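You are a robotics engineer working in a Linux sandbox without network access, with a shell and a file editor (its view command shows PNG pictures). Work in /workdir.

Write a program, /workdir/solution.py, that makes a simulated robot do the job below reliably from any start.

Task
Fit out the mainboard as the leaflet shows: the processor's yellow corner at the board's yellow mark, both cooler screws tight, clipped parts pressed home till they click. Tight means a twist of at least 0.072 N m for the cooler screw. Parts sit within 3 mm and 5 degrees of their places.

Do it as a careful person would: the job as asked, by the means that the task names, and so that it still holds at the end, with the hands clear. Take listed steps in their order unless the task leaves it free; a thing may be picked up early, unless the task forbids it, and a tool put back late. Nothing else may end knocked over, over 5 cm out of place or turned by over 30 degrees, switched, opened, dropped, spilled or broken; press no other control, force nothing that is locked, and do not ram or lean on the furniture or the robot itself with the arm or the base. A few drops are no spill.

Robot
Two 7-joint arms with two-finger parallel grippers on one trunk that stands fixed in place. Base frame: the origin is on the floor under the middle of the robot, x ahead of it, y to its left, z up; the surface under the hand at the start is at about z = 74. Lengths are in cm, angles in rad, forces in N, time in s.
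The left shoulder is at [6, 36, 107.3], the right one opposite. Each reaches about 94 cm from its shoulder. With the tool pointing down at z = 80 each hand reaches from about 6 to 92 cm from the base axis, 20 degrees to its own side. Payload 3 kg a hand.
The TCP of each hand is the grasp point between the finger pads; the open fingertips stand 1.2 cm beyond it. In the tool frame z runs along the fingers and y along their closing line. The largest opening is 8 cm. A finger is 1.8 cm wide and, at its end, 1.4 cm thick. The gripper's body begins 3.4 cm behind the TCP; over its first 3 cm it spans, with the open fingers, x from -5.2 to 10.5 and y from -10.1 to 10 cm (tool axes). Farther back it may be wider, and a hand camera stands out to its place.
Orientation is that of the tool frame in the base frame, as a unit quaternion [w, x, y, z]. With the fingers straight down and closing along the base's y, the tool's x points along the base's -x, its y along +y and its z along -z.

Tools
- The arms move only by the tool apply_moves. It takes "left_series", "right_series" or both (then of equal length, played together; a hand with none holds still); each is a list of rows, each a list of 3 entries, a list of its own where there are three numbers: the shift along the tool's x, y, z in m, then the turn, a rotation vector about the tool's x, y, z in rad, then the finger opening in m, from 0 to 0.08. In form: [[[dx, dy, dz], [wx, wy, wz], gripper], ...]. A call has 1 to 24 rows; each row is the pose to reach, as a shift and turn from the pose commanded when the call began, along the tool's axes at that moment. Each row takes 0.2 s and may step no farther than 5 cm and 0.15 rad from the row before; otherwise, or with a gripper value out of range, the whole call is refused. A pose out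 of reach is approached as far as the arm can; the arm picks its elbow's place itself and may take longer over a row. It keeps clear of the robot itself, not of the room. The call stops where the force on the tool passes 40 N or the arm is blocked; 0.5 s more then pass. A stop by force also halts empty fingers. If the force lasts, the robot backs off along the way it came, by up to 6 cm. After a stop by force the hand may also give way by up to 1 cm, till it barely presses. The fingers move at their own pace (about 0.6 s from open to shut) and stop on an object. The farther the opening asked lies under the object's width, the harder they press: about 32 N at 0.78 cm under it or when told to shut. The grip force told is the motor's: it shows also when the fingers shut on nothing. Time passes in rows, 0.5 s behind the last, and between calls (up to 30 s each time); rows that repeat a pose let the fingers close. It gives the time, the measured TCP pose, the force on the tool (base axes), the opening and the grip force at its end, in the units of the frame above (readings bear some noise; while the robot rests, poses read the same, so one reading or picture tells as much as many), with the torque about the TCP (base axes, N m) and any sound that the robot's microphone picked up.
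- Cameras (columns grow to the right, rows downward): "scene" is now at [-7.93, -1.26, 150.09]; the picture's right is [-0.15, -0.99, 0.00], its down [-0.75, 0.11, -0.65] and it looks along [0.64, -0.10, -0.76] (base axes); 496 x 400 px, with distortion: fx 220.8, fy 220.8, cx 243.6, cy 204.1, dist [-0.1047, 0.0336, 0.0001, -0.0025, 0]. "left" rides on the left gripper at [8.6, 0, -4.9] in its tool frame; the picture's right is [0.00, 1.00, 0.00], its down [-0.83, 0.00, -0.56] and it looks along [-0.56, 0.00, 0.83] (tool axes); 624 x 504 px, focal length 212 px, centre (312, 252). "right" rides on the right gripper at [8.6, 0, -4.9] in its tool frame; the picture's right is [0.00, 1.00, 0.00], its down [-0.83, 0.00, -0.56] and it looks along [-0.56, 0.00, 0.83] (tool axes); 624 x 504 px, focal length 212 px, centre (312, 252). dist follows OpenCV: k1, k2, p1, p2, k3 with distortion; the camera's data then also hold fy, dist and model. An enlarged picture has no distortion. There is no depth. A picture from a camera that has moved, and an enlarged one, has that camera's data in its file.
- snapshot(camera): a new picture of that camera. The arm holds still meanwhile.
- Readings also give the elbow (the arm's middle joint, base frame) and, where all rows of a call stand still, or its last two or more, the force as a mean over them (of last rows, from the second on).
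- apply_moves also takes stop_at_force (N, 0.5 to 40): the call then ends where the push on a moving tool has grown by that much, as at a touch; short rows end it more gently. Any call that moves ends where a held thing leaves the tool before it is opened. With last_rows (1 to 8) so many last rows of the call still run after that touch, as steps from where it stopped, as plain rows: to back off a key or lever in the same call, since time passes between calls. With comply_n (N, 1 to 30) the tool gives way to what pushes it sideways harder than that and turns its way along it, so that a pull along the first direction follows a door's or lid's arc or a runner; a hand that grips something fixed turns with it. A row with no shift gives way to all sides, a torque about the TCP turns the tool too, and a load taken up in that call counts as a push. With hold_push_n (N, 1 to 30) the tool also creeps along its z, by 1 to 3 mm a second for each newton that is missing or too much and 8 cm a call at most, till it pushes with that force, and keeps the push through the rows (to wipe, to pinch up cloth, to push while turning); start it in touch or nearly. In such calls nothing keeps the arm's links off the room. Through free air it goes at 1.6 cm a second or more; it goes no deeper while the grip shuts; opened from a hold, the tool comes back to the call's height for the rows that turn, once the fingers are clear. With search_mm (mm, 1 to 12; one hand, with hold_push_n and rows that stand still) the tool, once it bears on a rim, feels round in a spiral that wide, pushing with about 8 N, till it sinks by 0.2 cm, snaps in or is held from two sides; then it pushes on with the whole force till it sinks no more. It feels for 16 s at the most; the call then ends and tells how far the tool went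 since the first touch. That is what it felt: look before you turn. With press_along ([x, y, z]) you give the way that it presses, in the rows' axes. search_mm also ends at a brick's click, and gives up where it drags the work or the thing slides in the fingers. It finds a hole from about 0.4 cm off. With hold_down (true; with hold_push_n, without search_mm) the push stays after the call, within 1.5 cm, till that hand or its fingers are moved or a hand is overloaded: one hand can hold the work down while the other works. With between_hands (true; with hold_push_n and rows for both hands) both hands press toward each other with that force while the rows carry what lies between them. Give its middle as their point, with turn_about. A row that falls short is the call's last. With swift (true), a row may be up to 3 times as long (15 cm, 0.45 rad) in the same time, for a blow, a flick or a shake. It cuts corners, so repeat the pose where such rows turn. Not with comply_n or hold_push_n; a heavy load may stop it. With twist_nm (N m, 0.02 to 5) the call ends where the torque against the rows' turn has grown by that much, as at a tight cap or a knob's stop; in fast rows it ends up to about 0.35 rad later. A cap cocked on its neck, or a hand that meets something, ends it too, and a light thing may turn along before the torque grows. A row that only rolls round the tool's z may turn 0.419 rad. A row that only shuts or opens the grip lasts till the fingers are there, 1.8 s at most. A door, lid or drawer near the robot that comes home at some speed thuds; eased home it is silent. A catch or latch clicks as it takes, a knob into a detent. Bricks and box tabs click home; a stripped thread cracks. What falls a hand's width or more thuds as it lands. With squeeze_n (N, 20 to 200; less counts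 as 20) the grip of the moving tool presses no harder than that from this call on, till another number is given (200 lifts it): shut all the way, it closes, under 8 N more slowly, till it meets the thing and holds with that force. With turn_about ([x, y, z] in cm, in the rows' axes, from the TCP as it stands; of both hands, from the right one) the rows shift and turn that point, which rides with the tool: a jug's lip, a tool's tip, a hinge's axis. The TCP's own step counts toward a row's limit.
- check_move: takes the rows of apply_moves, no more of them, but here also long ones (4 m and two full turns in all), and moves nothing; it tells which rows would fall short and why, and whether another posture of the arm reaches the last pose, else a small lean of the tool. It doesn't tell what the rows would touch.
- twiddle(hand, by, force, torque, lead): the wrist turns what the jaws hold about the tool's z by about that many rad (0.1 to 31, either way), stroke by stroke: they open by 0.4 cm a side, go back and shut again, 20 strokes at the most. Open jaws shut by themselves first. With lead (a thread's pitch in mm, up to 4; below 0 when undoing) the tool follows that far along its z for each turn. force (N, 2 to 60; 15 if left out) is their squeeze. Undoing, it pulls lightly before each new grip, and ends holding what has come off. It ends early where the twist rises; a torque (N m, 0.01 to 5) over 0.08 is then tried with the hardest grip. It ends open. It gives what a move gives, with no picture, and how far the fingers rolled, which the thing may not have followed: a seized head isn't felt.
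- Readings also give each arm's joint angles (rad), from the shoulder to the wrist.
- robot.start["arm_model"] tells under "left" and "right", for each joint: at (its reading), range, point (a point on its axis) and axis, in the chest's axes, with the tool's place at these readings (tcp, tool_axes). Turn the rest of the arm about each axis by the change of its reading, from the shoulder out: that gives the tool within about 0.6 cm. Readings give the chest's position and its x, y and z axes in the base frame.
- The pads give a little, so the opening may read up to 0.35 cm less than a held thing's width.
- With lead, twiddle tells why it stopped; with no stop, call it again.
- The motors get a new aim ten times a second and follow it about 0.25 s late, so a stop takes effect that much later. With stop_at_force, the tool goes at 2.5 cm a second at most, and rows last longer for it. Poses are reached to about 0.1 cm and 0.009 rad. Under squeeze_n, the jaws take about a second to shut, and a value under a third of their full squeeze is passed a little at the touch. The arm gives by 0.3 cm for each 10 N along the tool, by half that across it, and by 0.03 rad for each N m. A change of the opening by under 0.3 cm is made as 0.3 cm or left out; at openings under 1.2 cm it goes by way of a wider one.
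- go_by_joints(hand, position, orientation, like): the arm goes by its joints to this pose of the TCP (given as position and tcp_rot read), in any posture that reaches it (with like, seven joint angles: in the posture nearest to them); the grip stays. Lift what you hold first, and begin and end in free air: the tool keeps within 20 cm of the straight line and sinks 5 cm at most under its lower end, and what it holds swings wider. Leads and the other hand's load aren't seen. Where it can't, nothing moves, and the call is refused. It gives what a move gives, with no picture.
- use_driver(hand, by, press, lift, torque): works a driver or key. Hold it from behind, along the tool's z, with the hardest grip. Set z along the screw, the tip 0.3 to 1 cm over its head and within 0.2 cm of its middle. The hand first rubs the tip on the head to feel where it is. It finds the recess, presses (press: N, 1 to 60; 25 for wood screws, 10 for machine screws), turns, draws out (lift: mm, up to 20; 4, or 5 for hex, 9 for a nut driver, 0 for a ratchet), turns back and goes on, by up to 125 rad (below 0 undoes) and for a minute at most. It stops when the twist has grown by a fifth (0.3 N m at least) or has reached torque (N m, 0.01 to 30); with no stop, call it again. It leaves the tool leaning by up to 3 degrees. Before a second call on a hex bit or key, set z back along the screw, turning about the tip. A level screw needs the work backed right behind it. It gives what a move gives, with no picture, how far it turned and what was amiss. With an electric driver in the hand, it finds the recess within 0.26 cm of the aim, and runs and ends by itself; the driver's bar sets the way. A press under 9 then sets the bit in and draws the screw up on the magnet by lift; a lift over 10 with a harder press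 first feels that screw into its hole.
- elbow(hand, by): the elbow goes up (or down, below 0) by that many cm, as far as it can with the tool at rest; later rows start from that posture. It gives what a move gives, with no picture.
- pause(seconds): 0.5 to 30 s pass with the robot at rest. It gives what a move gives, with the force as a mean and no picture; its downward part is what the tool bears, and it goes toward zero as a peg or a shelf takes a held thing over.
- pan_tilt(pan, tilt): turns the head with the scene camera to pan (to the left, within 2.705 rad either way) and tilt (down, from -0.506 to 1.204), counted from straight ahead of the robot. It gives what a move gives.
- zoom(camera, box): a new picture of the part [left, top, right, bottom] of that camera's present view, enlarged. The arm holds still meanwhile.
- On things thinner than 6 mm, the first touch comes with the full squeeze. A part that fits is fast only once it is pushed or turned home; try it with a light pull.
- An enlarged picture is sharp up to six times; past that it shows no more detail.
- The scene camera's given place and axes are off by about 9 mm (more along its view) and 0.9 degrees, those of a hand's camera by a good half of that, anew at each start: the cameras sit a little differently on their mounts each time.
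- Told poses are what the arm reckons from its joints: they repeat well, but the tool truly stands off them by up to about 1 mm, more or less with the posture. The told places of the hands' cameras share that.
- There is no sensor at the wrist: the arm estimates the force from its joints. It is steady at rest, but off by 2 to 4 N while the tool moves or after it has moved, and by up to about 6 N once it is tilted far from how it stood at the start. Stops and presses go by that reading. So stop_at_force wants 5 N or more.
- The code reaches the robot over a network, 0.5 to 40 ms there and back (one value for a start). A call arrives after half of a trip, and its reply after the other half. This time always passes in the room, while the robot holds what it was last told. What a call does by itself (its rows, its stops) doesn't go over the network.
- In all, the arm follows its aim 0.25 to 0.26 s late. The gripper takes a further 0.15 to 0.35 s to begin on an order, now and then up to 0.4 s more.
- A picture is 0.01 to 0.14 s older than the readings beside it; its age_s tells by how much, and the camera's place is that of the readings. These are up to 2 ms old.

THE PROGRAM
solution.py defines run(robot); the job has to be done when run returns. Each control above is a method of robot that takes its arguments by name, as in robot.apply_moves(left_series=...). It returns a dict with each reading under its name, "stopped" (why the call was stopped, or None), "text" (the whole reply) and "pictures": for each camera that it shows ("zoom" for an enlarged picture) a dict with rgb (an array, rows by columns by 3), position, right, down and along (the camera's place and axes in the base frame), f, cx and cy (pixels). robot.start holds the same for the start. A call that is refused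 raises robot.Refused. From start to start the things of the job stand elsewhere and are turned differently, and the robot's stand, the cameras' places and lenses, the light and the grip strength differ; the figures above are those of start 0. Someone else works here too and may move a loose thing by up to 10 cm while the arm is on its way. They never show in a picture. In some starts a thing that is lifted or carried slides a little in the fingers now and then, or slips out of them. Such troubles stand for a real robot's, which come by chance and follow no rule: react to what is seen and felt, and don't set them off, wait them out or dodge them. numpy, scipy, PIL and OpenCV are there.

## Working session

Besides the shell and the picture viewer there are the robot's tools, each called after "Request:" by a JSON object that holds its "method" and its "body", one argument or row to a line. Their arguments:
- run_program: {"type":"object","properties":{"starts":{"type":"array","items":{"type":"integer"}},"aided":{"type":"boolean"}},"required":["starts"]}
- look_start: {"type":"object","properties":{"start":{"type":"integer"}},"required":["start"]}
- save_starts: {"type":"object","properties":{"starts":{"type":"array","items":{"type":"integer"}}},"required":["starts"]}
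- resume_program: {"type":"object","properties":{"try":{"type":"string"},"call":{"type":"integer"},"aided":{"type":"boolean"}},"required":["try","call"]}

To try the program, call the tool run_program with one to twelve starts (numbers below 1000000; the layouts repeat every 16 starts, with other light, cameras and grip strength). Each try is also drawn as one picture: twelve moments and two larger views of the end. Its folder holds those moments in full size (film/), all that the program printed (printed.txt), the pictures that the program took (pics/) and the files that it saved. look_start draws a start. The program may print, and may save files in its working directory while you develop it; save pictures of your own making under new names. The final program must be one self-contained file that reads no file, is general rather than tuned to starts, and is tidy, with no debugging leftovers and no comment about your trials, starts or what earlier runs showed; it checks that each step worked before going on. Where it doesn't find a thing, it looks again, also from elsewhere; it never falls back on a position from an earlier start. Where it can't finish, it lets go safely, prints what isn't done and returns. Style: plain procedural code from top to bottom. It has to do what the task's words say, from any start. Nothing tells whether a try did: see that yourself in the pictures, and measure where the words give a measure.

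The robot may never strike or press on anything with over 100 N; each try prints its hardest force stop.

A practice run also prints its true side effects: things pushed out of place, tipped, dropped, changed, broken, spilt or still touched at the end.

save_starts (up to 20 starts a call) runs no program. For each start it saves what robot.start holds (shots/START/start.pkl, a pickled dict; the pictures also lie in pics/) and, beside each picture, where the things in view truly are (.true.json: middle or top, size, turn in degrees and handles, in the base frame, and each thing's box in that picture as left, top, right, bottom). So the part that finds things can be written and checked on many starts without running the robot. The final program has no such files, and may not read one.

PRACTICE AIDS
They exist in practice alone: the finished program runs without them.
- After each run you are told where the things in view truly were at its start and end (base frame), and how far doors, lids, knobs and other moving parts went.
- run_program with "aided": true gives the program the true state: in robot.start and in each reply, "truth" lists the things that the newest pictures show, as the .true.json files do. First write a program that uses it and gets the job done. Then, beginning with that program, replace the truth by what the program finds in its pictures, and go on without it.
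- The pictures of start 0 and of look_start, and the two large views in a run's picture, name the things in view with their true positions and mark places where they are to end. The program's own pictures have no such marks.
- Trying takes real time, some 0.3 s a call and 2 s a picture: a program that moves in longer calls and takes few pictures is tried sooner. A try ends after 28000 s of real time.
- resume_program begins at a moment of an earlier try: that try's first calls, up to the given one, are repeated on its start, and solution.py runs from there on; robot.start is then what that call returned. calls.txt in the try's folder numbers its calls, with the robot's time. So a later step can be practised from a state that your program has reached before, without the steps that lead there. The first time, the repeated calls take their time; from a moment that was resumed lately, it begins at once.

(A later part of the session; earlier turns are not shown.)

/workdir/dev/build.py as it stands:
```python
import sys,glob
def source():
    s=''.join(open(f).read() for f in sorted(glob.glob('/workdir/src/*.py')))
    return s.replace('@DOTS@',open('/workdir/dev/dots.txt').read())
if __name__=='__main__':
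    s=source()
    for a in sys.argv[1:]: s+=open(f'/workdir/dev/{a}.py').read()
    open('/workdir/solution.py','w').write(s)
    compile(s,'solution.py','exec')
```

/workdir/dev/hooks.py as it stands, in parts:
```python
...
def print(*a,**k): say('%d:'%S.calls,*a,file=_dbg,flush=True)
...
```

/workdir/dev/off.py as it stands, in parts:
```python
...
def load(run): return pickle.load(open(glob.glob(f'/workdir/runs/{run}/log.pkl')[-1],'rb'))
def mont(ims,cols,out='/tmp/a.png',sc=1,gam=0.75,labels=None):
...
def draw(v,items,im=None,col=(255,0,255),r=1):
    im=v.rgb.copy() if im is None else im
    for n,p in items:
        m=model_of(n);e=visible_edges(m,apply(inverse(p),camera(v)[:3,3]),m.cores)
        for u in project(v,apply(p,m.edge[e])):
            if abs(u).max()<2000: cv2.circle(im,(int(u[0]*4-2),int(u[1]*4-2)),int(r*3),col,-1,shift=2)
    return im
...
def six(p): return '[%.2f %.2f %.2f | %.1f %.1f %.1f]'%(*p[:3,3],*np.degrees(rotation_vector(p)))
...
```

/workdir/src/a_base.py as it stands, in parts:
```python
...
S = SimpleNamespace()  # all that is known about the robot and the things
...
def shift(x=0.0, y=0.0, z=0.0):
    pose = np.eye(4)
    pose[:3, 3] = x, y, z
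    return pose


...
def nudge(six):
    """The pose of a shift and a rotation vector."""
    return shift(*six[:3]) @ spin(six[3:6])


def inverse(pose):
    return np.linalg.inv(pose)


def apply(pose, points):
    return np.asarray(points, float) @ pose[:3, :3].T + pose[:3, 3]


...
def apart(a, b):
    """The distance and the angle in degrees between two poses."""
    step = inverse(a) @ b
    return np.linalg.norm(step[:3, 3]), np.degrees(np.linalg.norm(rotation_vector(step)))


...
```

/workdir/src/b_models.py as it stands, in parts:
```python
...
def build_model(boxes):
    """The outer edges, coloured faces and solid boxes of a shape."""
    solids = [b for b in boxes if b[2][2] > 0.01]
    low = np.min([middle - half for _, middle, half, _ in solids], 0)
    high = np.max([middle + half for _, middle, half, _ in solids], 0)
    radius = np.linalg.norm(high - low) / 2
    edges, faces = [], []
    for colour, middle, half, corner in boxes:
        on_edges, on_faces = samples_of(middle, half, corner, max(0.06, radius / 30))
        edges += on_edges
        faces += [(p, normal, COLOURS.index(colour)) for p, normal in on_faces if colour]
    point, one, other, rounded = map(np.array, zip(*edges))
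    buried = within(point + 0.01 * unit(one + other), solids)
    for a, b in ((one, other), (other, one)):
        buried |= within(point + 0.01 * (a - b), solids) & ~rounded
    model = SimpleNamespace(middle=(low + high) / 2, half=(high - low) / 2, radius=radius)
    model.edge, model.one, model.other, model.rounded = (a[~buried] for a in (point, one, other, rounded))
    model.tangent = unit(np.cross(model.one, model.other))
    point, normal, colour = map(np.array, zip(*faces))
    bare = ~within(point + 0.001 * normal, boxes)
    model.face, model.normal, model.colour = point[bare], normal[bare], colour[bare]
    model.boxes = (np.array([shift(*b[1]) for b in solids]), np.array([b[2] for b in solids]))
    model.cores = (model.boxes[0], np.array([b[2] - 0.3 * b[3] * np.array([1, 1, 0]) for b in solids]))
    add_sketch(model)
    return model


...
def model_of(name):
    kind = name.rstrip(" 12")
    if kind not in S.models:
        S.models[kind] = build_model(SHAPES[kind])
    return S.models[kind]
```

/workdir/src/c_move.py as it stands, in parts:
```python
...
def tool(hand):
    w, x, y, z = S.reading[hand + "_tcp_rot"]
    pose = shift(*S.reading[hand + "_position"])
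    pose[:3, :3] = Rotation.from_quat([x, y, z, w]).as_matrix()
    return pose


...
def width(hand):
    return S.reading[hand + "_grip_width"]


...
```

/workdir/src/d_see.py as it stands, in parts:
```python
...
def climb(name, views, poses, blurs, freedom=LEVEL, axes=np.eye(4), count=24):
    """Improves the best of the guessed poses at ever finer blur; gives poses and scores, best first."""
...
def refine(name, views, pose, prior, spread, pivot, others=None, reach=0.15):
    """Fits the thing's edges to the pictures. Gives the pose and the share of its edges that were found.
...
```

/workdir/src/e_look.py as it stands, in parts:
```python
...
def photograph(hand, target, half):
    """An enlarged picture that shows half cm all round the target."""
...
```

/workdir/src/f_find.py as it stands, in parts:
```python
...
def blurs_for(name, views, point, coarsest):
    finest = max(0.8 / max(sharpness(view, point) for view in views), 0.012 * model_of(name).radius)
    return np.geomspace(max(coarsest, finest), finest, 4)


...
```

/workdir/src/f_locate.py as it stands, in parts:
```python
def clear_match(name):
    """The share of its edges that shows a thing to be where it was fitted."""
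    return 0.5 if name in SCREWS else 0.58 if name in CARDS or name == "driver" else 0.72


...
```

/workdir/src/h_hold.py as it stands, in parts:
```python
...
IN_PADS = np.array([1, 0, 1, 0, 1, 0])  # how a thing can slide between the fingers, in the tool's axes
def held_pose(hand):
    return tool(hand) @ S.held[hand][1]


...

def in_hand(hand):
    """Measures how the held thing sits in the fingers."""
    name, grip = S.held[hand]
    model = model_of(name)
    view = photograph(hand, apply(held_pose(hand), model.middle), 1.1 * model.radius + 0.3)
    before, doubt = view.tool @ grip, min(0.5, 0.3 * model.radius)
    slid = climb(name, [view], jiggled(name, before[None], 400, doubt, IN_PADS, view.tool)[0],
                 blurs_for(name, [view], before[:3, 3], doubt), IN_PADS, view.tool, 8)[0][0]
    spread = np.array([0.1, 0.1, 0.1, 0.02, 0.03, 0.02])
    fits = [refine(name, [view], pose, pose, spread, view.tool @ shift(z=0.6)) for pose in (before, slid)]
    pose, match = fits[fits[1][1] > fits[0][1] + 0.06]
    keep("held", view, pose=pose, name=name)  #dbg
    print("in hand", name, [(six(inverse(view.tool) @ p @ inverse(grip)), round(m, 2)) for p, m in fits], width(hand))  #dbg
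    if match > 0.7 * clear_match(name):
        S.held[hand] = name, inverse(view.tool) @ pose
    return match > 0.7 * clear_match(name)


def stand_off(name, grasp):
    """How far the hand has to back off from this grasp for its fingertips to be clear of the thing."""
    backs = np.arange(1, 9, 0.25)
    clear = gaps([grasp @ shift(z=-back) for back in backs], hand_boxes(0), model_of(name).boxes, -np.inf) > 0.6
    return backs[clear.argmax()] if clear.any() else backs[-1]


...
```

```bash
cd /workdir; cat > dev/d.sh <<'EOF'
#!/bin/bash
# d.sh run from to
awk -F: -v a=$2 -v b=$3 '$1+0>=a && $1+0<=b' /workdir/runs/$1*/debug.txt | grep -v -E "unwind|CHECKPOINT|apply_moves.*FORCE" | sed 's/ inf//g' | cut -c1-${4:-170}
EOF
chmod +x dev/d.sh; dev/d.sh 035_start133 45 130; echo; dev/d.sh 035_start133 335 400; echo; dev/d.sh 035_start128 55 100
```

```text
46: left -60 20 ('(55.61 -10.65 75.15 y3.9 t0.0)', 134) [ 0.192  0.564  0.506  1.894  0.108  0.609 -1.26 ]
50: left -120 0 ('(55.29 -10.33 75.00 y3.8 t0.0)', 139) [ 0.515  0.567  0.293  1.756 -0.206  0.85  -1.937]
53: left -30 -25 ('(55.76 -10.16 74.92 y3.8 t0.2)', 143) [ 0.923  1.042 -0.01   0.927 -0.297  1.494 -0.716]
53: stand [1.36 1.3  0.98] (80.76 -46.72 74.00 y-85.3 t0.0)
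53: leaflet [1.33 0.97 0.87] (83.05 -10.28 74.40 y1.3 t30.0)
53: video card [1.24 1.14 1.12] (57.57 -43.64 75.86 y75.0 t50.0)
53: block [1.48 1.46 1.25] (55.48 7.16 74.00 y-160.7 t0.0)
53: rest [1.05 1.03 1.01] (44.84 6.98 74.00 y-80.1 t0.0)
53: frame [1.53 1.53 1.53] (44.89 21.26 74.00 y-138.2 t0.0)
53: low sink [1.16 1.13 1.08] (76.80 -4.69 74.00 y-162.2 t0.0)
53: tall sink [1.38 1.36] (54.16 20.36 74.00 y-86.3 t0.0)
53: drive sink [1.06 1.05 1.03] (72.53 33.69 74.00 y76.5 t0.0)
53: chipset sink [1.26 1.2 ] (56.35 39.55 74.00 y84.4 t0.0)
53: fan [1.19 1.15 1.15] (56.56 30.22 74.00 y-36.5 t0.0)
53: cooler [1.07 1.03] (73.46 11.04 74.00 y-107.6 t0.0)
57: inspect screw 1 (55.49 16.06 74.17 y0.0 t75.0) (56.30 16.91 74.17 y-98.1 t75.0) 0.79 [0.696]
60: inspect screw 2 (76.13 13.51 74.17 y0.0 t75.0) (75.96 13.02 74.17 y19.8 t75.0) 0.0 [0.001]
63: inspect screw 2 (74.05 16.95 74.17 y0.0 t75.0) (74.24 16.90 74.17 y15.9 t75.0) 0.0 [0.002]
66: inspect screw 2 (57.18 7.75 74.80 y-160.7 t0.0) (57.26 7.70 74.80 y-136.4 t0.0) 0.08 [0.164]
69: inspect screw 2 (53.79 6.56 74.80 y-160.7 t0.0) (53.75 6.55 74.80 y-109.3 t0.0) 0.89 [0.903]
72: inspect processor (44.84 6.98 75.50 y-80.1 t0.0) (44.86 7.01 75.48 y-81.0 t0.0) 0.87 [1.094]
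72: yellow [0.509 0.012 0.012 0.016]
72: plan processor 48 [1.3, 1.4, 1.6] ('right', '[-0.00 -0.00 1.37 | 0.0 0.0 -180.0]', 3.95, False)
80: hover processor [0.07 0.02 -0.02 | -0.0 -0.0 0.0] 0.9 1.0
85: reach in [0.03 -0.01 -0.06 | 0.2 0.0 0.0]
86: shut 3.38 3.15 r f[0.5,2.1,1.0] tq[-0.24,0.05,0.13] w3.38 g38 | 
89: in hand processor [('[-0.04 -0.14 -0.02 | -1.2 -0.2 1.0]', 0.67), ('[0.30 0.02 0.65 | 0.1 42.2 -0.0]', 0.38)] 3.38
89: seat costs [2.3]
89: seat costs [2.3]
92: dots ('[0.04 0.04 0.01 | 0.0 -0.1 -0.1]', 50)
93: in hand processor [('[0.01 -0.07 -0.06 | -3.3 0.2 -0.7]', 0.83), ('[-0.15 0.00 0.13 | -0.4 -11.2 0.5]', 0.57)] 3.38
93: seat costs [inf]
93: Trying again: the processor has turned in the fingers
102: inspect processor (53.98 -6.22 76.06 y4.5 t3.5) (53.93 -6.16 76.03 y3.8 t3.5) 0.8 [1.234]
102: yellow [0.586 0.008 0.    0.014]
102: plan processor 42 [1.6, 1.6, 1.7] ('left', '[0.00 0.00 1.37 | 0.0 -0.0 -0.0]', 3.95, False)
111: hover processor [-0.20 0.03 -0.01 | 0.0 0.1 -2.0] 0.63 1.0
114: reach in [0.06 -0.02 0.01 | 0.1 -0.0 -0.2]
119: shut 3.19 3.15 l f[0.8,0.4,-0.4] tq[-0.29,0.02,0.06] w3.19 g38 | 
122: in hand processor [('[0.08 -0.05 -0.03 | -1.3 -1.2 0.8]', 0.64), ('[-0.15 -0.04 0.08 | -0.4 -1.2 -0.6]', 0.74)] 3.19
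122: seat costs [0.7]
122: seat costs [0.7]
125: dots ('[-0.11 -0.03 -0.01 | 0.0 -0.0 0.1]', 58)
126: in hand processor [('[0.05 0.00 -0.03 | 0.1 1.4 -0.1]', 0.93), ('[-0.04 -0.00 0.96 | -0.9 41.2 0.3]', 0.34)] 3.19
128: over [-0.00 0.02 0.60 | 0.1 0.1 -0.1]
129: lowered [-0.00 0.01 -0.01 | 0.1 0.1 -0.1]
130: seated [0.04 -0.02 -0.02 | 0.0 -0.0 0.1]

343: inspect cooler (65.67 9.87 74.00 y73.6 t0.0) (65.73 9.86 73.99 y73.8 t0.0) 0.9 [1.238]
343: plan cooler 41 [0.7, 0.8, 0.9] ('left', '[-0.00 0.00 2.50 | 0.0 0.0 -180.0]', 6.6, False)
347: hover cooler [0.35 0.22 -0.00 | -0.0 -0.0 -3.9] 0.57 2.5
347: Trying again: the cooler is no longer where it was
350: inspect cooler (65.73 9.86 73.99 y73.8 t0.0) (65.76 9.86 73.99 y73.7 t0.0) 0.9 [1.249]
350: plan cooler 41 [0.7, 0.8, 0.9] ('left', '[0.00 -0.00 2.50 | 0.0 -0.0 -180.0]', 6.6, False)
354: hover cooler [0.44 0.06 -0.00 | 0.0 -0.0 -2.8] 0.55 2.5
354: Trying again: the cooler is no longer where it was
357: inspect cooler (65.76 9.86 73.99 y73.7 t0.0) (65.72 9.90 73.98 y73.6 t0.0) 0.91 [1.259]
357: plan cooler 41 [0.7, 0.8, 0.9] ('left', '[0.00 -0.00 2.50 | 0.0 -0.0 -180.0]', 6.6, False)
361: hover cooler [0.37 0.14 -0.00 | -0.0 -0.0 -3.3] 0.53 2.5
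361: Trying again: the cooler is no longer where it was
364: inspect cooler (65.72 9.90 73.98 y73.6 t0.0) (65.72 9.88 73.97 y73.7 t0.0) 0.89 [1.256]
364: plan cooler 41 [0.7, 0.8, 0.9] ('left', '[-0.00 0.00 2.50 | -0.0 0.0 -180.0]', 6.6, False)
368: hover cooler [0.27 -0.04 -0.00 | -0.0 -0.0 -2.3] 0.63 2.5
371: reach in [-0.03 -0.01 0.06 | -0.0 -0.2 0.0]
372: shut 5.81 5.8 l f[-0.9,0.3,1.2] tq[-0.07,-0.07,0.07] w5.81 g38 | 
375: in hand cooler [('[-0.01 -0.01 -0.01 | -0.1 0.2 0.2]', 0.71), ('[-1.80 0.01 0.28 | 0.1 11.3 0.0]', 0.79)] 5.81
375: seat costs [1.2 1.2]
375: seat costs [1.2 1.2]
379: dots None
380: dots ('[-0.02 0.11 -0.00 | 0.1 0.1 0.1]', 60)
381: in hand cooler [('[-0.01 -0.00 -0.01 | -0.1 0.1 0.1]', 0.73), ('[-1.07 -0.01 0.50 | 0.1 -2.6 0.1]', 0.78)] 5.81
389: over [0.07 -0.03 1.16 | -0.1 -0.3 0.0]
390: lowered [0.08 -0.02 1.16 | -0.1 -0.3 0.0]
391: lowered [0.05 -0.10 1.19 | -0.1 0.2 0.0]
394: dots None
395: dots ('[0.00 0.01 0.00 | 0.1 0.1 -0.1]', 55)
396: in hand cooler [('[0.00 -0.00 0.01 | 0.1 0.2 -0.1]', 0.61), ('[-2.02 0.01 -1.21 | 0.1 18.9 -0.0]', 0.73)] 5.81
396: seat costs [inf]
396: Trying again: the cooler has turned in the fingers

57: inspect screw 1 (48.12 1.78 74.17 y0.0 t75.0) (48.36 0.88 74.17 y63.6 t75.0) 0.77 [0.78]
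60: inspect screw 2 (57.56 9.42 74.17 y0.0 t75.0) (57.47 9.60 74.17 y-9.5 t75.0) 0.66 [0.842]
63: inspect processor (49.00 10.02 75.50 y-8.1 t0.0) (49.04 10.05 75.51 y-7.8 t0.0) 0.87 [1.031]
63: yellow [0.011 0.015 0.01  0.528]
63: plan processor 50 [1.3, 1.4, 1.6] ('right', '[-0.00 0.00 1.37 | -0.0 0.0 -180.0]', 3.95, False)
71: hover processor [0.04 -0.04 -0.00 | -0.0 0.0 0.0] 0.96 1.0
74: reach in [-0.02 -0.01 -0.01 | -0.0 -0.2 0.1]
75: shut 3.18 3.15 r f[0.3,-0.4,1.5] tq[-0.09,-0.06,0.08] w3.18 g32 | 
78: in hand processor [('[-0.02 0.02 -0.01 | 0.1 -0.1 0.1]', 0.96), ('[0.14 0.04 0.22 | -0.0 17.6 -0.2]', 0.64)] 3.18
78: seat costs [0.9]
78: seat costs [0.9]
81: dots ('[-0.00 -0.00 0.01 | -0.1 0.0 -0.0]', 50)
82: in hand processor [('[0.01 0.00 -0.00 | 0.0 -0.1 -0.0]', 0.87), ('[-0.23 0.02 1.31 | 0.1 42.2 -0.1]', 0.58)] 3.18
84: over [-0.01 -0.02 0.64 | 0.1 0.1 0.2]
85: lowered [-0.02 -0.03 0.01 | 0.1 0.1 0.2]
86: seated [-0.03 -0.03 0.01 | 0.2 0.1 0.1]
91: after [0.03 -0.00 0.07 | 0.0 -0.4 -0.1] 0.42
91: Trying again: the processor does not sit right
94: inspect processor (59.55 -18.45 75.92 y173.2 t0.0) (59.34 -18.56 75.89 y173.2 t0.0) 0.41 [0.227]
94: yellow [0.551 0.541 0.545 0.541]
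97: inspect processor (59.55 -18.45 75.92 y173.2 t0.0) (59.39 -18.53 75.62 y173.2 t5.5) 0.58 [0.274]
97: yellow [0.54  0.54  0.539 0.541]
```

```bash
cd /workdir && cat > dev/v.py <<'EOF'
exec(open('/workdir/dev/off.py').read())
# usage: v.py "run:tags|call ranges;run:..." [cols] [scale] [raw]
ims=[];labels=[]
for spec in sys.argv[1].split(';'):
    run,sel=(spec.split(':')+[''])[:2];L=load(run+'*')
    if sel and sel[0].isdigit():
        R=[tuple(map(int,(r.split('-')*2)[:2])) for r in sel.split(',')];L=[l for l in L if any(a<=l['call']<=b for a,b in R)]
    elif sel: L=[l for l in L if l['tag'] in sel.split(',')]
    for l in L:
        S.mount=l['mount'];v=l['view']
        it=[(l.get('name',l['tag']),l['pose'])] if l.get('pose') is not None else []
        it+=l.get('more',[])
        ims.append(draw(v,it,r=1) if len(sys.argv)<5 else v.rgb);labels.append('%d %s'%(l['call'],l['tag']))
mont(ims,int(sys.argv[2]) if len(sys.argv)>2 else 4,sc=float(sys.argv[3]) if len(sys.argv)>3 else .5,labels=labels)
EOF
python3 dev/v.py "035_start133:80,89,93,111,347,375,381;035_start128:78,82,91" 5 .5
```

```text
(no output)
```

View /tmp/a.png

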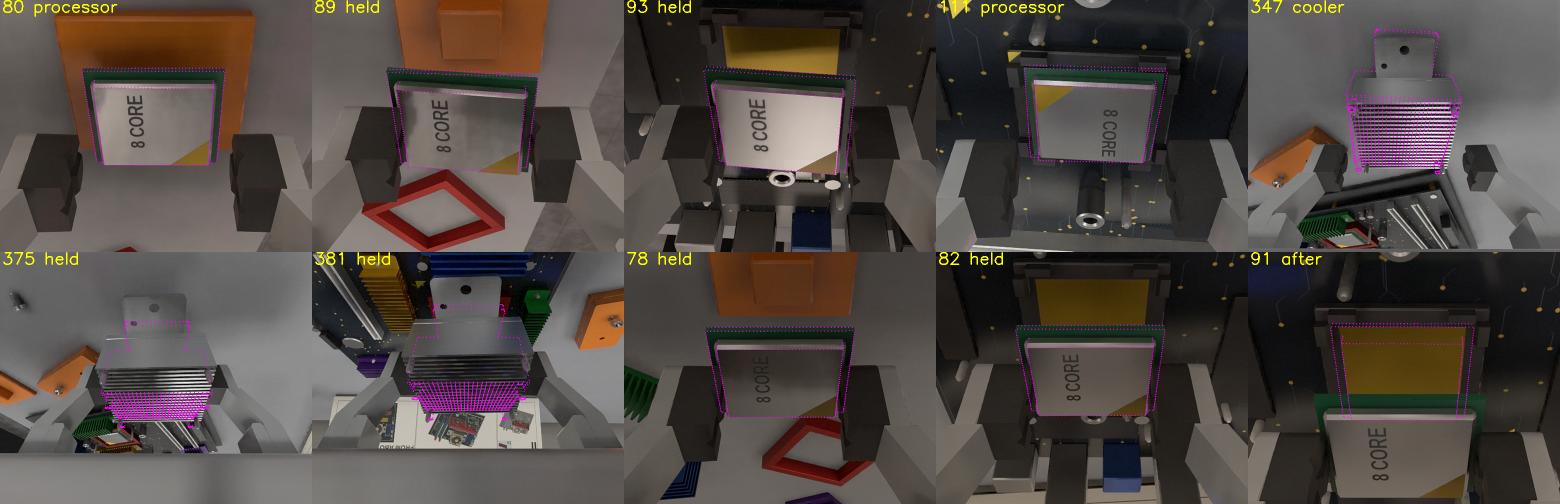

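```bash
cd /workdir && python3 - <<'EOF'
exec(open('/workdir/dev/off.py').read())
for l in load('035_start128'):
    if 75<l['call']<130 and l['view'].hand=='right': print(l['call'],l['tag'],l['view'].width,end=' ; ')
EOF
echo; sed -n 84,93p runs/035_start128/calls.txt | tr '\n' ';'; echo; dev/d.sh 035_start130 492 560 200;  echo; dev/d.sh 035_start137 140 156; dev/d.sh 035_start137 268 275;  dev/d.sh 035_start137 395 525 200
```

```text
78 held 3.18 ; 81 dots 3.18 ; 82 held 3.18 ; 91 after 3.64 ; 94 processor 3.64 ; 97 processor 3.64 ; 106 wide 3.64 ; 106 wide 3.64 ; 109 survey 3.64 ; 111 survey 3.64 ; 113 survey 3.64 ; 
84 147.0 s pause;85 148.9 s apply_moves;86 150.2 s apply_moves;87 151.6 s apply_moves;88 152.5 s apply_moves;89 153.2 s apply_moves;90 154.2 s pause;91 154.3 s zoom;92 156.1 s apply_moves;93 157.2 s pause;
501: inspect cooler (52.84 18.41 74.00 y140.7 t0.0) (52.87 18.62 74.00 y137.5 t0.0) 0.93 [1.239]
501: plan cooler 50 [0.8, 0.9, 1.0] ('right', '[0.00 -0.00 2.50 | -0.0 -0.0 0.0]', 6.6, False)
507: hover cooler [0.02 -0.04 -0.01 | 0.0 0.0 0.0] 0.89 2.5
516: reach in [-0.03 -0.03 -0.00 | -0.2 0.1 0.0]
517: shut 5.78 5.8 r f[1.1,1.3,0.4] tq[-0.03,0.02,0.12] w5.78 g38 | stops so far: 1, the hardest at 40 N
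520: in hand cooler [('[-0.02 -0.02 -0.01 | -0.1 0.0 -0.1]', 0.9), ('[-3.26 -0.00 1.68 | -0.1 28.1 0.0]', 0.9)] 5.78
520: seat costs [inf 0.5]
520: seat costs [inf 0.5]
523: dots ('[0.03 -0.01 -0.01 | 0.0 -0.1 0.1]', 28)
524: in hand cooler [('[0.00 -0.00 -0.00 | -0.1 -0.0 -0.0]', 0.92), ('[-2.77 -0.00 1.30 | -0.0 23.2 0.0]', 0.79)] 5.78
528: over [0.02 -0.01 1.32 | 0.1 -0.1 0.0]
529: lowered [-0.00 -0.01 -0.01 | 0.1 -0.1 0.0]
530: seated [0.05 -0.04 -0.03 | 0.1 -0.1 0.0]
535: after [-0.00 0.00 0.01 | 0.0 0.1 -0.0] 0.9
541: inspect screw 1 (53.04 14.51 74.17 y78.6 t75.0) (53.81 13.06 74.17 y10.2 t75.0) 0.83 [0.945]
541: plan screw 1 10 [0.0,,] ('right', '[-0.78 -0.00 1.38 | -0.0 -75.0 0.0]', 1.7000000000000002, True)
549: hover screw 1 [-0.02 -0.00 -0.05 | -0.2 0.0 0.1] 0.58 1.5
552: reach in [-0.03 -0.01 0.06 | -0.1 -0.0 -0.2]
553: shut 0.78 0.9 r f[1.2,0.0,-0.4] tq[-0.07,0.05,0.11] w0.78 g38 | stops so far: 1, the hardest at 40 N
556: in hand screw 1 [('[-0.00 -0.03 0.01 | -0.1 1.8 0.3]', 0.8), ('[-0.63 -0.00 0.85 | 0.0 28.3 0.1]', 0.75)] 0.78
556: Trying again: there is no place for the screw 1

143: inspect low sink (78.10 51.82 74.00 y-4.7 t0.0) (78.14 51.71 74.00 y-3.9 t0.0) 0.9 [1.346]
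143: plan low sink 20 [0.0, 6.3, 6.3] ('left', '[0.00 0.00 1.95 | -0.0 -0.0 -0.0]', 2.4000000000000004, True)
147: hover low sink [0.50 0.02 0.00 | -0.0 0.0 -0.0] 0.44 1.5
147: Trying again: the low sink is no longer where it was
150: inspect low sink (78.14 51.71 74.00 y-3.9 t0.0) (78.16 51.72 74.00 y-3.9 t0.0) 0.91 [1.346]
150: plan low sink 20 [0.0, 6.3, 6.3] ('left', '[0.00 0.00 1.95 | -0.0 -0.0 0.0]', 2.4000000000000004, True)
154: hover low sink [0.48 -0.01 0.00 | -0.0 0.0 0.0] 0.47 1.5
154: Trying again: the low sink is no longer where it was
274: hover drive sink [-0.10 -0.01 0.02 | 0.0 0.0 -0.1] 0.51 1.0
274: Trying again: the drive sink is no longer where it was
397: reach in [0.01 0.04 -0.08 | -0.1 -0.1 -0.2]
398: shut 0.24 0.45 l f[1.2,-0.8,1.4] tq[0.14,0.3,0.19] w0.24 g36 | 
401: in hand screw 1 [('[-0.02 0.05 -0.01 | -0.1 0.5 -0.1]', 0.89), ('[-2.08 0.07 -0.52 | 0.1 34.4 -0.4]', 0.53)] 0.24
401: seat costs [inf]
401: handover (62.00 24.15 81.81 y-90.0 t32.8) [0.16 0.00 2.11 | -15.7 0.0 -179.3] 0.9 1.25
407: in hand screw 1 [('[0.01 0.02 -0.01 | -0.0 0.0 -0.0]', 0.85), ('[-1.90 -0.01 -0.23 | 0.0 44.1 0.1]', 0.59)] 0.26
410: taker sees [0.01 0.00 0.02 | -0.5 0.4 0.0] 0.88
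417: reach in [0.03 0.05 0.02 | -0.2 0.1 0.1]
418: shut 0.79 0.9 r f[-1.7,0.9,0.5] tq[-0.05,-0.41,-0.11] w0.79 g36 | 
423: in hand screw 1 [('[0.04 0.03 -0.03 | 0.9 -1.1 -0.2]', 0.89), ('[0.95 -0.00 0.57 | -0.0 -40.8 -0.0]', 0.71)] 0.79
423: seat costs [inf 0.8]
429: dots ('[-0.01 -0.02 0.02 | -0.0 0.0 0.1]', 42)
430: in hand screw 1 [('[0.10 0.00 -0.06 | -1.2 -0.5 0.2]', 0.9), ('[-0.18 0.03 -0.42 | -0.5 2.9 0.1]', 0.91)] 0.79
432: over [0.01 0.02 0.89 | -0.1 0.2 -0.1]
433: lowered [0.01 -0.02 0.02 | -0.1 0.2 -0.1]
433: seated [0.01 -0.02 0.02 | -0.1 0.2 -0.1]
438: after [-0.00 -0.02 -0.11 | -1.5 -3.4 0.1] 0.9
445: inspect screw 2 (72.92 14.44 74.17 y24.5 t75.0) (72.89 14.50 74.17 y25.8 t75.0) 0.69 [0.717]
445: plan screw 2 6 [3.0,,] ('left', '[-1.13 0.00 0.07 | -0.0 -75.0 0.0]', 1.25, False)
449: hover screw 2 [0.00 -0.01 0.01 | 2.0 0.0 -0.5] 0.57 1.5
452: reach in [-0.04 -0.00 -0.03 | -0.1 0.1 -0.1]
453: shut 0.26 0.45 l f[0.1,-0.4,1.5] tq[0.04,0.1,0.12] w0.26 g36 | 
456: in hand screw 2 [('[-0.01 0.02 -0.00 | -0.0 0.8 -0.1]', 0.85), ('[-1.80 0.01 -0.88 | 0.0 32.3 -0.1]', 0.39)] 0.26
456: seat costs [inf]
456: handover (62.01 24.00 81.69 y-90.2 t27.8) [-0.10 0.00 2.22 | -31.3 0.0 -177.3] 0.9 1.25
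465: in hand screw 2 [('[0.04 0.00 -0.02 | -0.0 -0.4 0.0]', 0.79), ('[-0.54 -0.00 0.88 | 0.0 -42.6 0.0]', 0.0)] 0.26
468: taker sees [0.03 -0.01 -0.02 | -0.2 0.2 0.1] 0.87
471: reach in [0.07 -0.04 0.04 | -0.2 0.1 -0.2]
474: shut 0.79 0.9 r f[-0.8,-0.1,0.0] tq[-0.02,-0.15,0.02] w0.79 g36 | 
479: in hand screw 2 [('[0.06 -0.03 -0.05 | 0.2 -0.2 -0.1]', 0.92), ('[-0.65 -0.00 0.50 | 0.2 6.7 -0.1]', 0.75)] 0.79
479: seat costs [inf]
479: Trying again: the screw 2 cannot be seated as it is held
491: inspect screw 2 (61.93 23.99 76.74 y-90.2 t27.1) (62.44 20.52 74.17 y129.5 t75.0) 0.51 [0.776]
491: plan screw 2 15 [0.0,,] ('left', '[-1.13 0.00 0.07 | 109.6 -0.0 -142.8]', 1.25, True)
495: hover screw 2 [0.04 0.02 0.17 | 0.0 0.0 -0.0] 0.62 1.5
498: reach in [0.02 0.07 0.01 | -0.1 0.1 0.0]
503: shut 0.0 0.45 l f[-0.7,-0.7,2.3] tq[0.24,-0.07,0.04] w0.00 g26 | 
505: Trying again: the fingers did not get hold of the screw 2
508: inspect screw 2 (62.31 20.64 74.17 y129.5 t75.0) (61.05 21.44 74.17 y35.5 t75.0) 0.28 [0.469]
519: inspect screw 2 (60.96 21.71 74.17 y0.0 t75.0) (61.06 21.87 74.17 y-19.3 t75.0) 0.4 [0.617]
522: inspect screw 2 (60.96 21.71 74.17 y0.0 t75.0) (61.49 20.52 74.06 y160.5 t71.8) 0.57 [0.873]
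522: plan screw 2 0 [] False
522: Trying again: no hand can take the screw 2
```

```bash
cd /workdir && python3 - <<'EOF'
p='src/b_models.py';s=open(p).read()
s=s.replace('''        edges += on_edges
''','''        edges += on_edges[::7 if colour and half[0] < 0.065 else 1]  # fins are easily mistaken for each other
''')
open(p,'w').write(s)
EOF
cat > dev/t9.py <<'EOF'
exec(open('/workdir/dev/off.py').read())
def keep(*a,**k): pass
import builtins,collections
rng=np.random.default_rng(int(sys.argv[2]) if len(sys.argv)>2 else 0)
R=collections.defaultdict(list)
for run in sys.argv[1].split(','):
  L=load(run+'*');last={}
  for l in L:
    if l['tag']!='held': continue
    v=l['view'];S.mount=l['mount'];S.balance=l['balance'];S.things=l['things'];S.held=l['held'];name,grip=l['held'][v.hand]
    if name=='cooler' and (run,l['call'])[0] in('035_start133','035_start130') and l['call'] not in (375,520,524): continue
    before=v.tool@grip
    true,m0=held_fit(name,v,before)
    d0=apart(before,true)
    out=[]
    for k in range(3):
        r=model_of(name).radius;a=min(.5,.4*r)
        sl=nudge([rng.uniform(-a,a),0,rng.uniform(-a,a),0,np.radians(rng.uniform(-8,8)),0])
        b2=v.tool@sl@inverse(v.tool)@true
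        p,m=held_fit(name,v,b2);d=apart(p,true);out.append('%.2f/%.1f/%.2f'%(*d,m));R[name.rstrip(' 12')].append((d[0],d[1],m0,m))
    if d0[0]>.15 or m0<.7: print(run,l['call'],name,'%.2f %.1f m%.2f'%(*d0,m0),out)
    v.maps=[]
for n,r in R.items():
    r=np.array(r);print(n,len(r),'true match min/med %.2f %.2f'%(r[:,2].min(),np.median(r[:,2])),'recovered %.2f'%np.mean((r[:,0]<.12)&(r[:,1]<3)),'med err %.2f'%np.median(r[:,0]),'wrong matches',np.sort(r[r[:,0]>.2,3])[::-1][:6].round(2))
EOF
python3 - <<'EOF'
p='/workdir/src/h_hold.py';s=open(p).read()
a=s.index('def in_hand');b=s.index('def stand_off')
s=s[:a]+'''def held_fit(name, view, before):
    """Fits a held thing to a picture, where it was before or, if that fits badly, where it may have slid to."""
    model, pivot = model_of(name), view.tool @ shift(z=0.6)
    spread = np.array([0.1, 0.1, 0.1, 0.02, 0.03, 0.02])
    best = refine(name, [view], before, before, spread, pivot)
    if best[1] < 0.9:
        reach = min(0.9, 0.7 * model.radius)
        slides = S.random.uniform(-1, 1, (1500, 6)) * [reach, 0, reach, 0, 0.2, 0] * S.random.uniform(0.3, 1, (1500, 1))
        poses = np.array([pivot @ nudge(slide) for slide in slides]) @ inverse(pivot) @ before
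        blurs = blurs_for(name, [view], before[:3, 3], 0.15 * reach)[::2]
        for pose in climb(name, [view], poses, blurs, IN_PADS, view.tool, 12)[0][:4]:
            pose, match = refine(name, [view], pose, pose, 2 * spread, pivot)
            if match > best[1] + 0.05 and apart(pivot, pose @ inverse(before) @ pivot)[0] < 1.5 * reach:
                best = pose, match
    return best


def in_hand(hand):
    """Measures how the held thing sits in the fingers; tells whether it was seen well."""
    name, grip = S.held[hand]
    model = model_of(name)
    view = photograph(hand, apply(held_pose(hand), model.middle), 1.1 * model.radius + 0.3)
    pose, match = held_fit(name, view, view.tool @ grip)
    keep("held", view, pose=pose, name=name)  #dbg
    print("in hand", name, six(inverse(view.tool) @ pose @ inverse(grip)), round(match, 2), width(hand))  #dbg
    if match > 0.7 * clear_match(name):
        S.held[hand] = name, inverse(view.tool) @ pose
    return match > 0.7 * clear_match(name)


'''+s[b:]
open(p,'w').write(s)
EOF
time (python3 dev/t9.py 035_start133,035_start137 > /tmp/o1.txt 2>&1 & python3 dev/t9.py 035_start130,029_start5,030_start5 >/tmp/o2.txt 2>&1; wait); cat /tmp/o1.txt /tmp/o2.txt
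```

```text
035_start133 89 processor 0.12 1.6 m0.67 ['0.06/4.0/0.96', '0.07/4.0/0.97', '0.06/4.0/0.97']
035_start133 375 cooler 0.38 11.6 m0.62 ['0.11/1.3/0.63', '0.19/0.5/0.60', '0.19/3.4/0.60']
processor 18 true match min/med 0.67 0.85 recovered 0.72 med err 0.03 wrong matches [0.77]
frame 12 true match min/med 0.89 0.96 recovered 1.00 med err 0.00 wrong matches []
low sink 18 true match min/med 0.71 0.92 recovered 0.72 med err 0.02 wrong matches [0.55 0.55 0.49]
tall sink 12 true match min/med 0.97 0.97 recovered 0.75 med err 0.01 wrong matches [0.67 0.66 0.65]
drive sink 12 true match min/med 0.95 0.98 recovered 0.58 med err 0.09 wrong matches [0.66 0.64 0.55 0.55 0.5 ]
chipset sink 12 true match min/med 0.94 0.99 recovered 1.00 med err 0.00 wrong matches []
cooler 9 true match min/med 0.62 0.79 recovered 0.44 med err 0.19 wrong matches [0.67 0.64 0.55]
screw 21 true match min/med 0.79 0.89 recovered 0.38 med err 0.18 wrong matches [0.93 0.9  0.89 0.88 0.85 0.84]
029_start5 640 memory 2 0.48 3.0 m0.81 ['0.28/4.7/0.75', '0.62/2.3/0.82', '0.81/3.5/0.82']
030_start5 399 screw 1 0.53 5.3 m0.94 ['0.05/36.9/0.86', '0.08/0.8/0.94', '0.31/35.2/0.83']
processor 6 true match min/med 0.86 0.93 recovered 0.83 med err 0.00 wrong matches [0.83]
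frame 6 true match min/med 0.91 0.92 recovered 1.00 med err 0.00 wrong matches []
low sink 6 true match min/med 0.95 0.97 recovered 0.67 med err 0.03 wrong matches []
tall sink 6 true match min/med 0.91 0.93 recovered 1.00 med err 0.00 wrong matches []
drive sink 6 true match min/med 0.96 0.98 recovered 1.00 med err 0.01 wrong matches []
chipset sink 6 true match min/med 0.99 1.00 recovered 1.00 med err 0.00 wrong matches []
cooler 6 true match min/med 0.74 0.76 recovered 0.17 med err 0.52 wrong matches [0.58 0.57 0.54 0.53]
screw 21 true match min/med 0.77 0.91 recovered 0.38 med err 0.13 wrong matches [0.89 0.89 0.88 0.88 0.83 0.82]
fan 6 true match min/med 0.98 0.99 recovered 1.00 med err 0.00 wrong matches []
memory 12 true match min/med 0.71 0.73 recovered 0.42 med err 0.30 wrong matches [0.82 0.82 0.8  0.77 0.75 0.75]
network card 6 true match min/med 0.80 0.84 recovered 0.50 med err 0.18 wrong matches [0.8  0.79 0.78]
real	0m30.507s
user	0m56.995s
sys	0m1.351s
```

```bash
cd /workdir && python3 dev/v.py "029_start5:594,640,686;035_start130:520" 2 1
```

```text
(no output)
```

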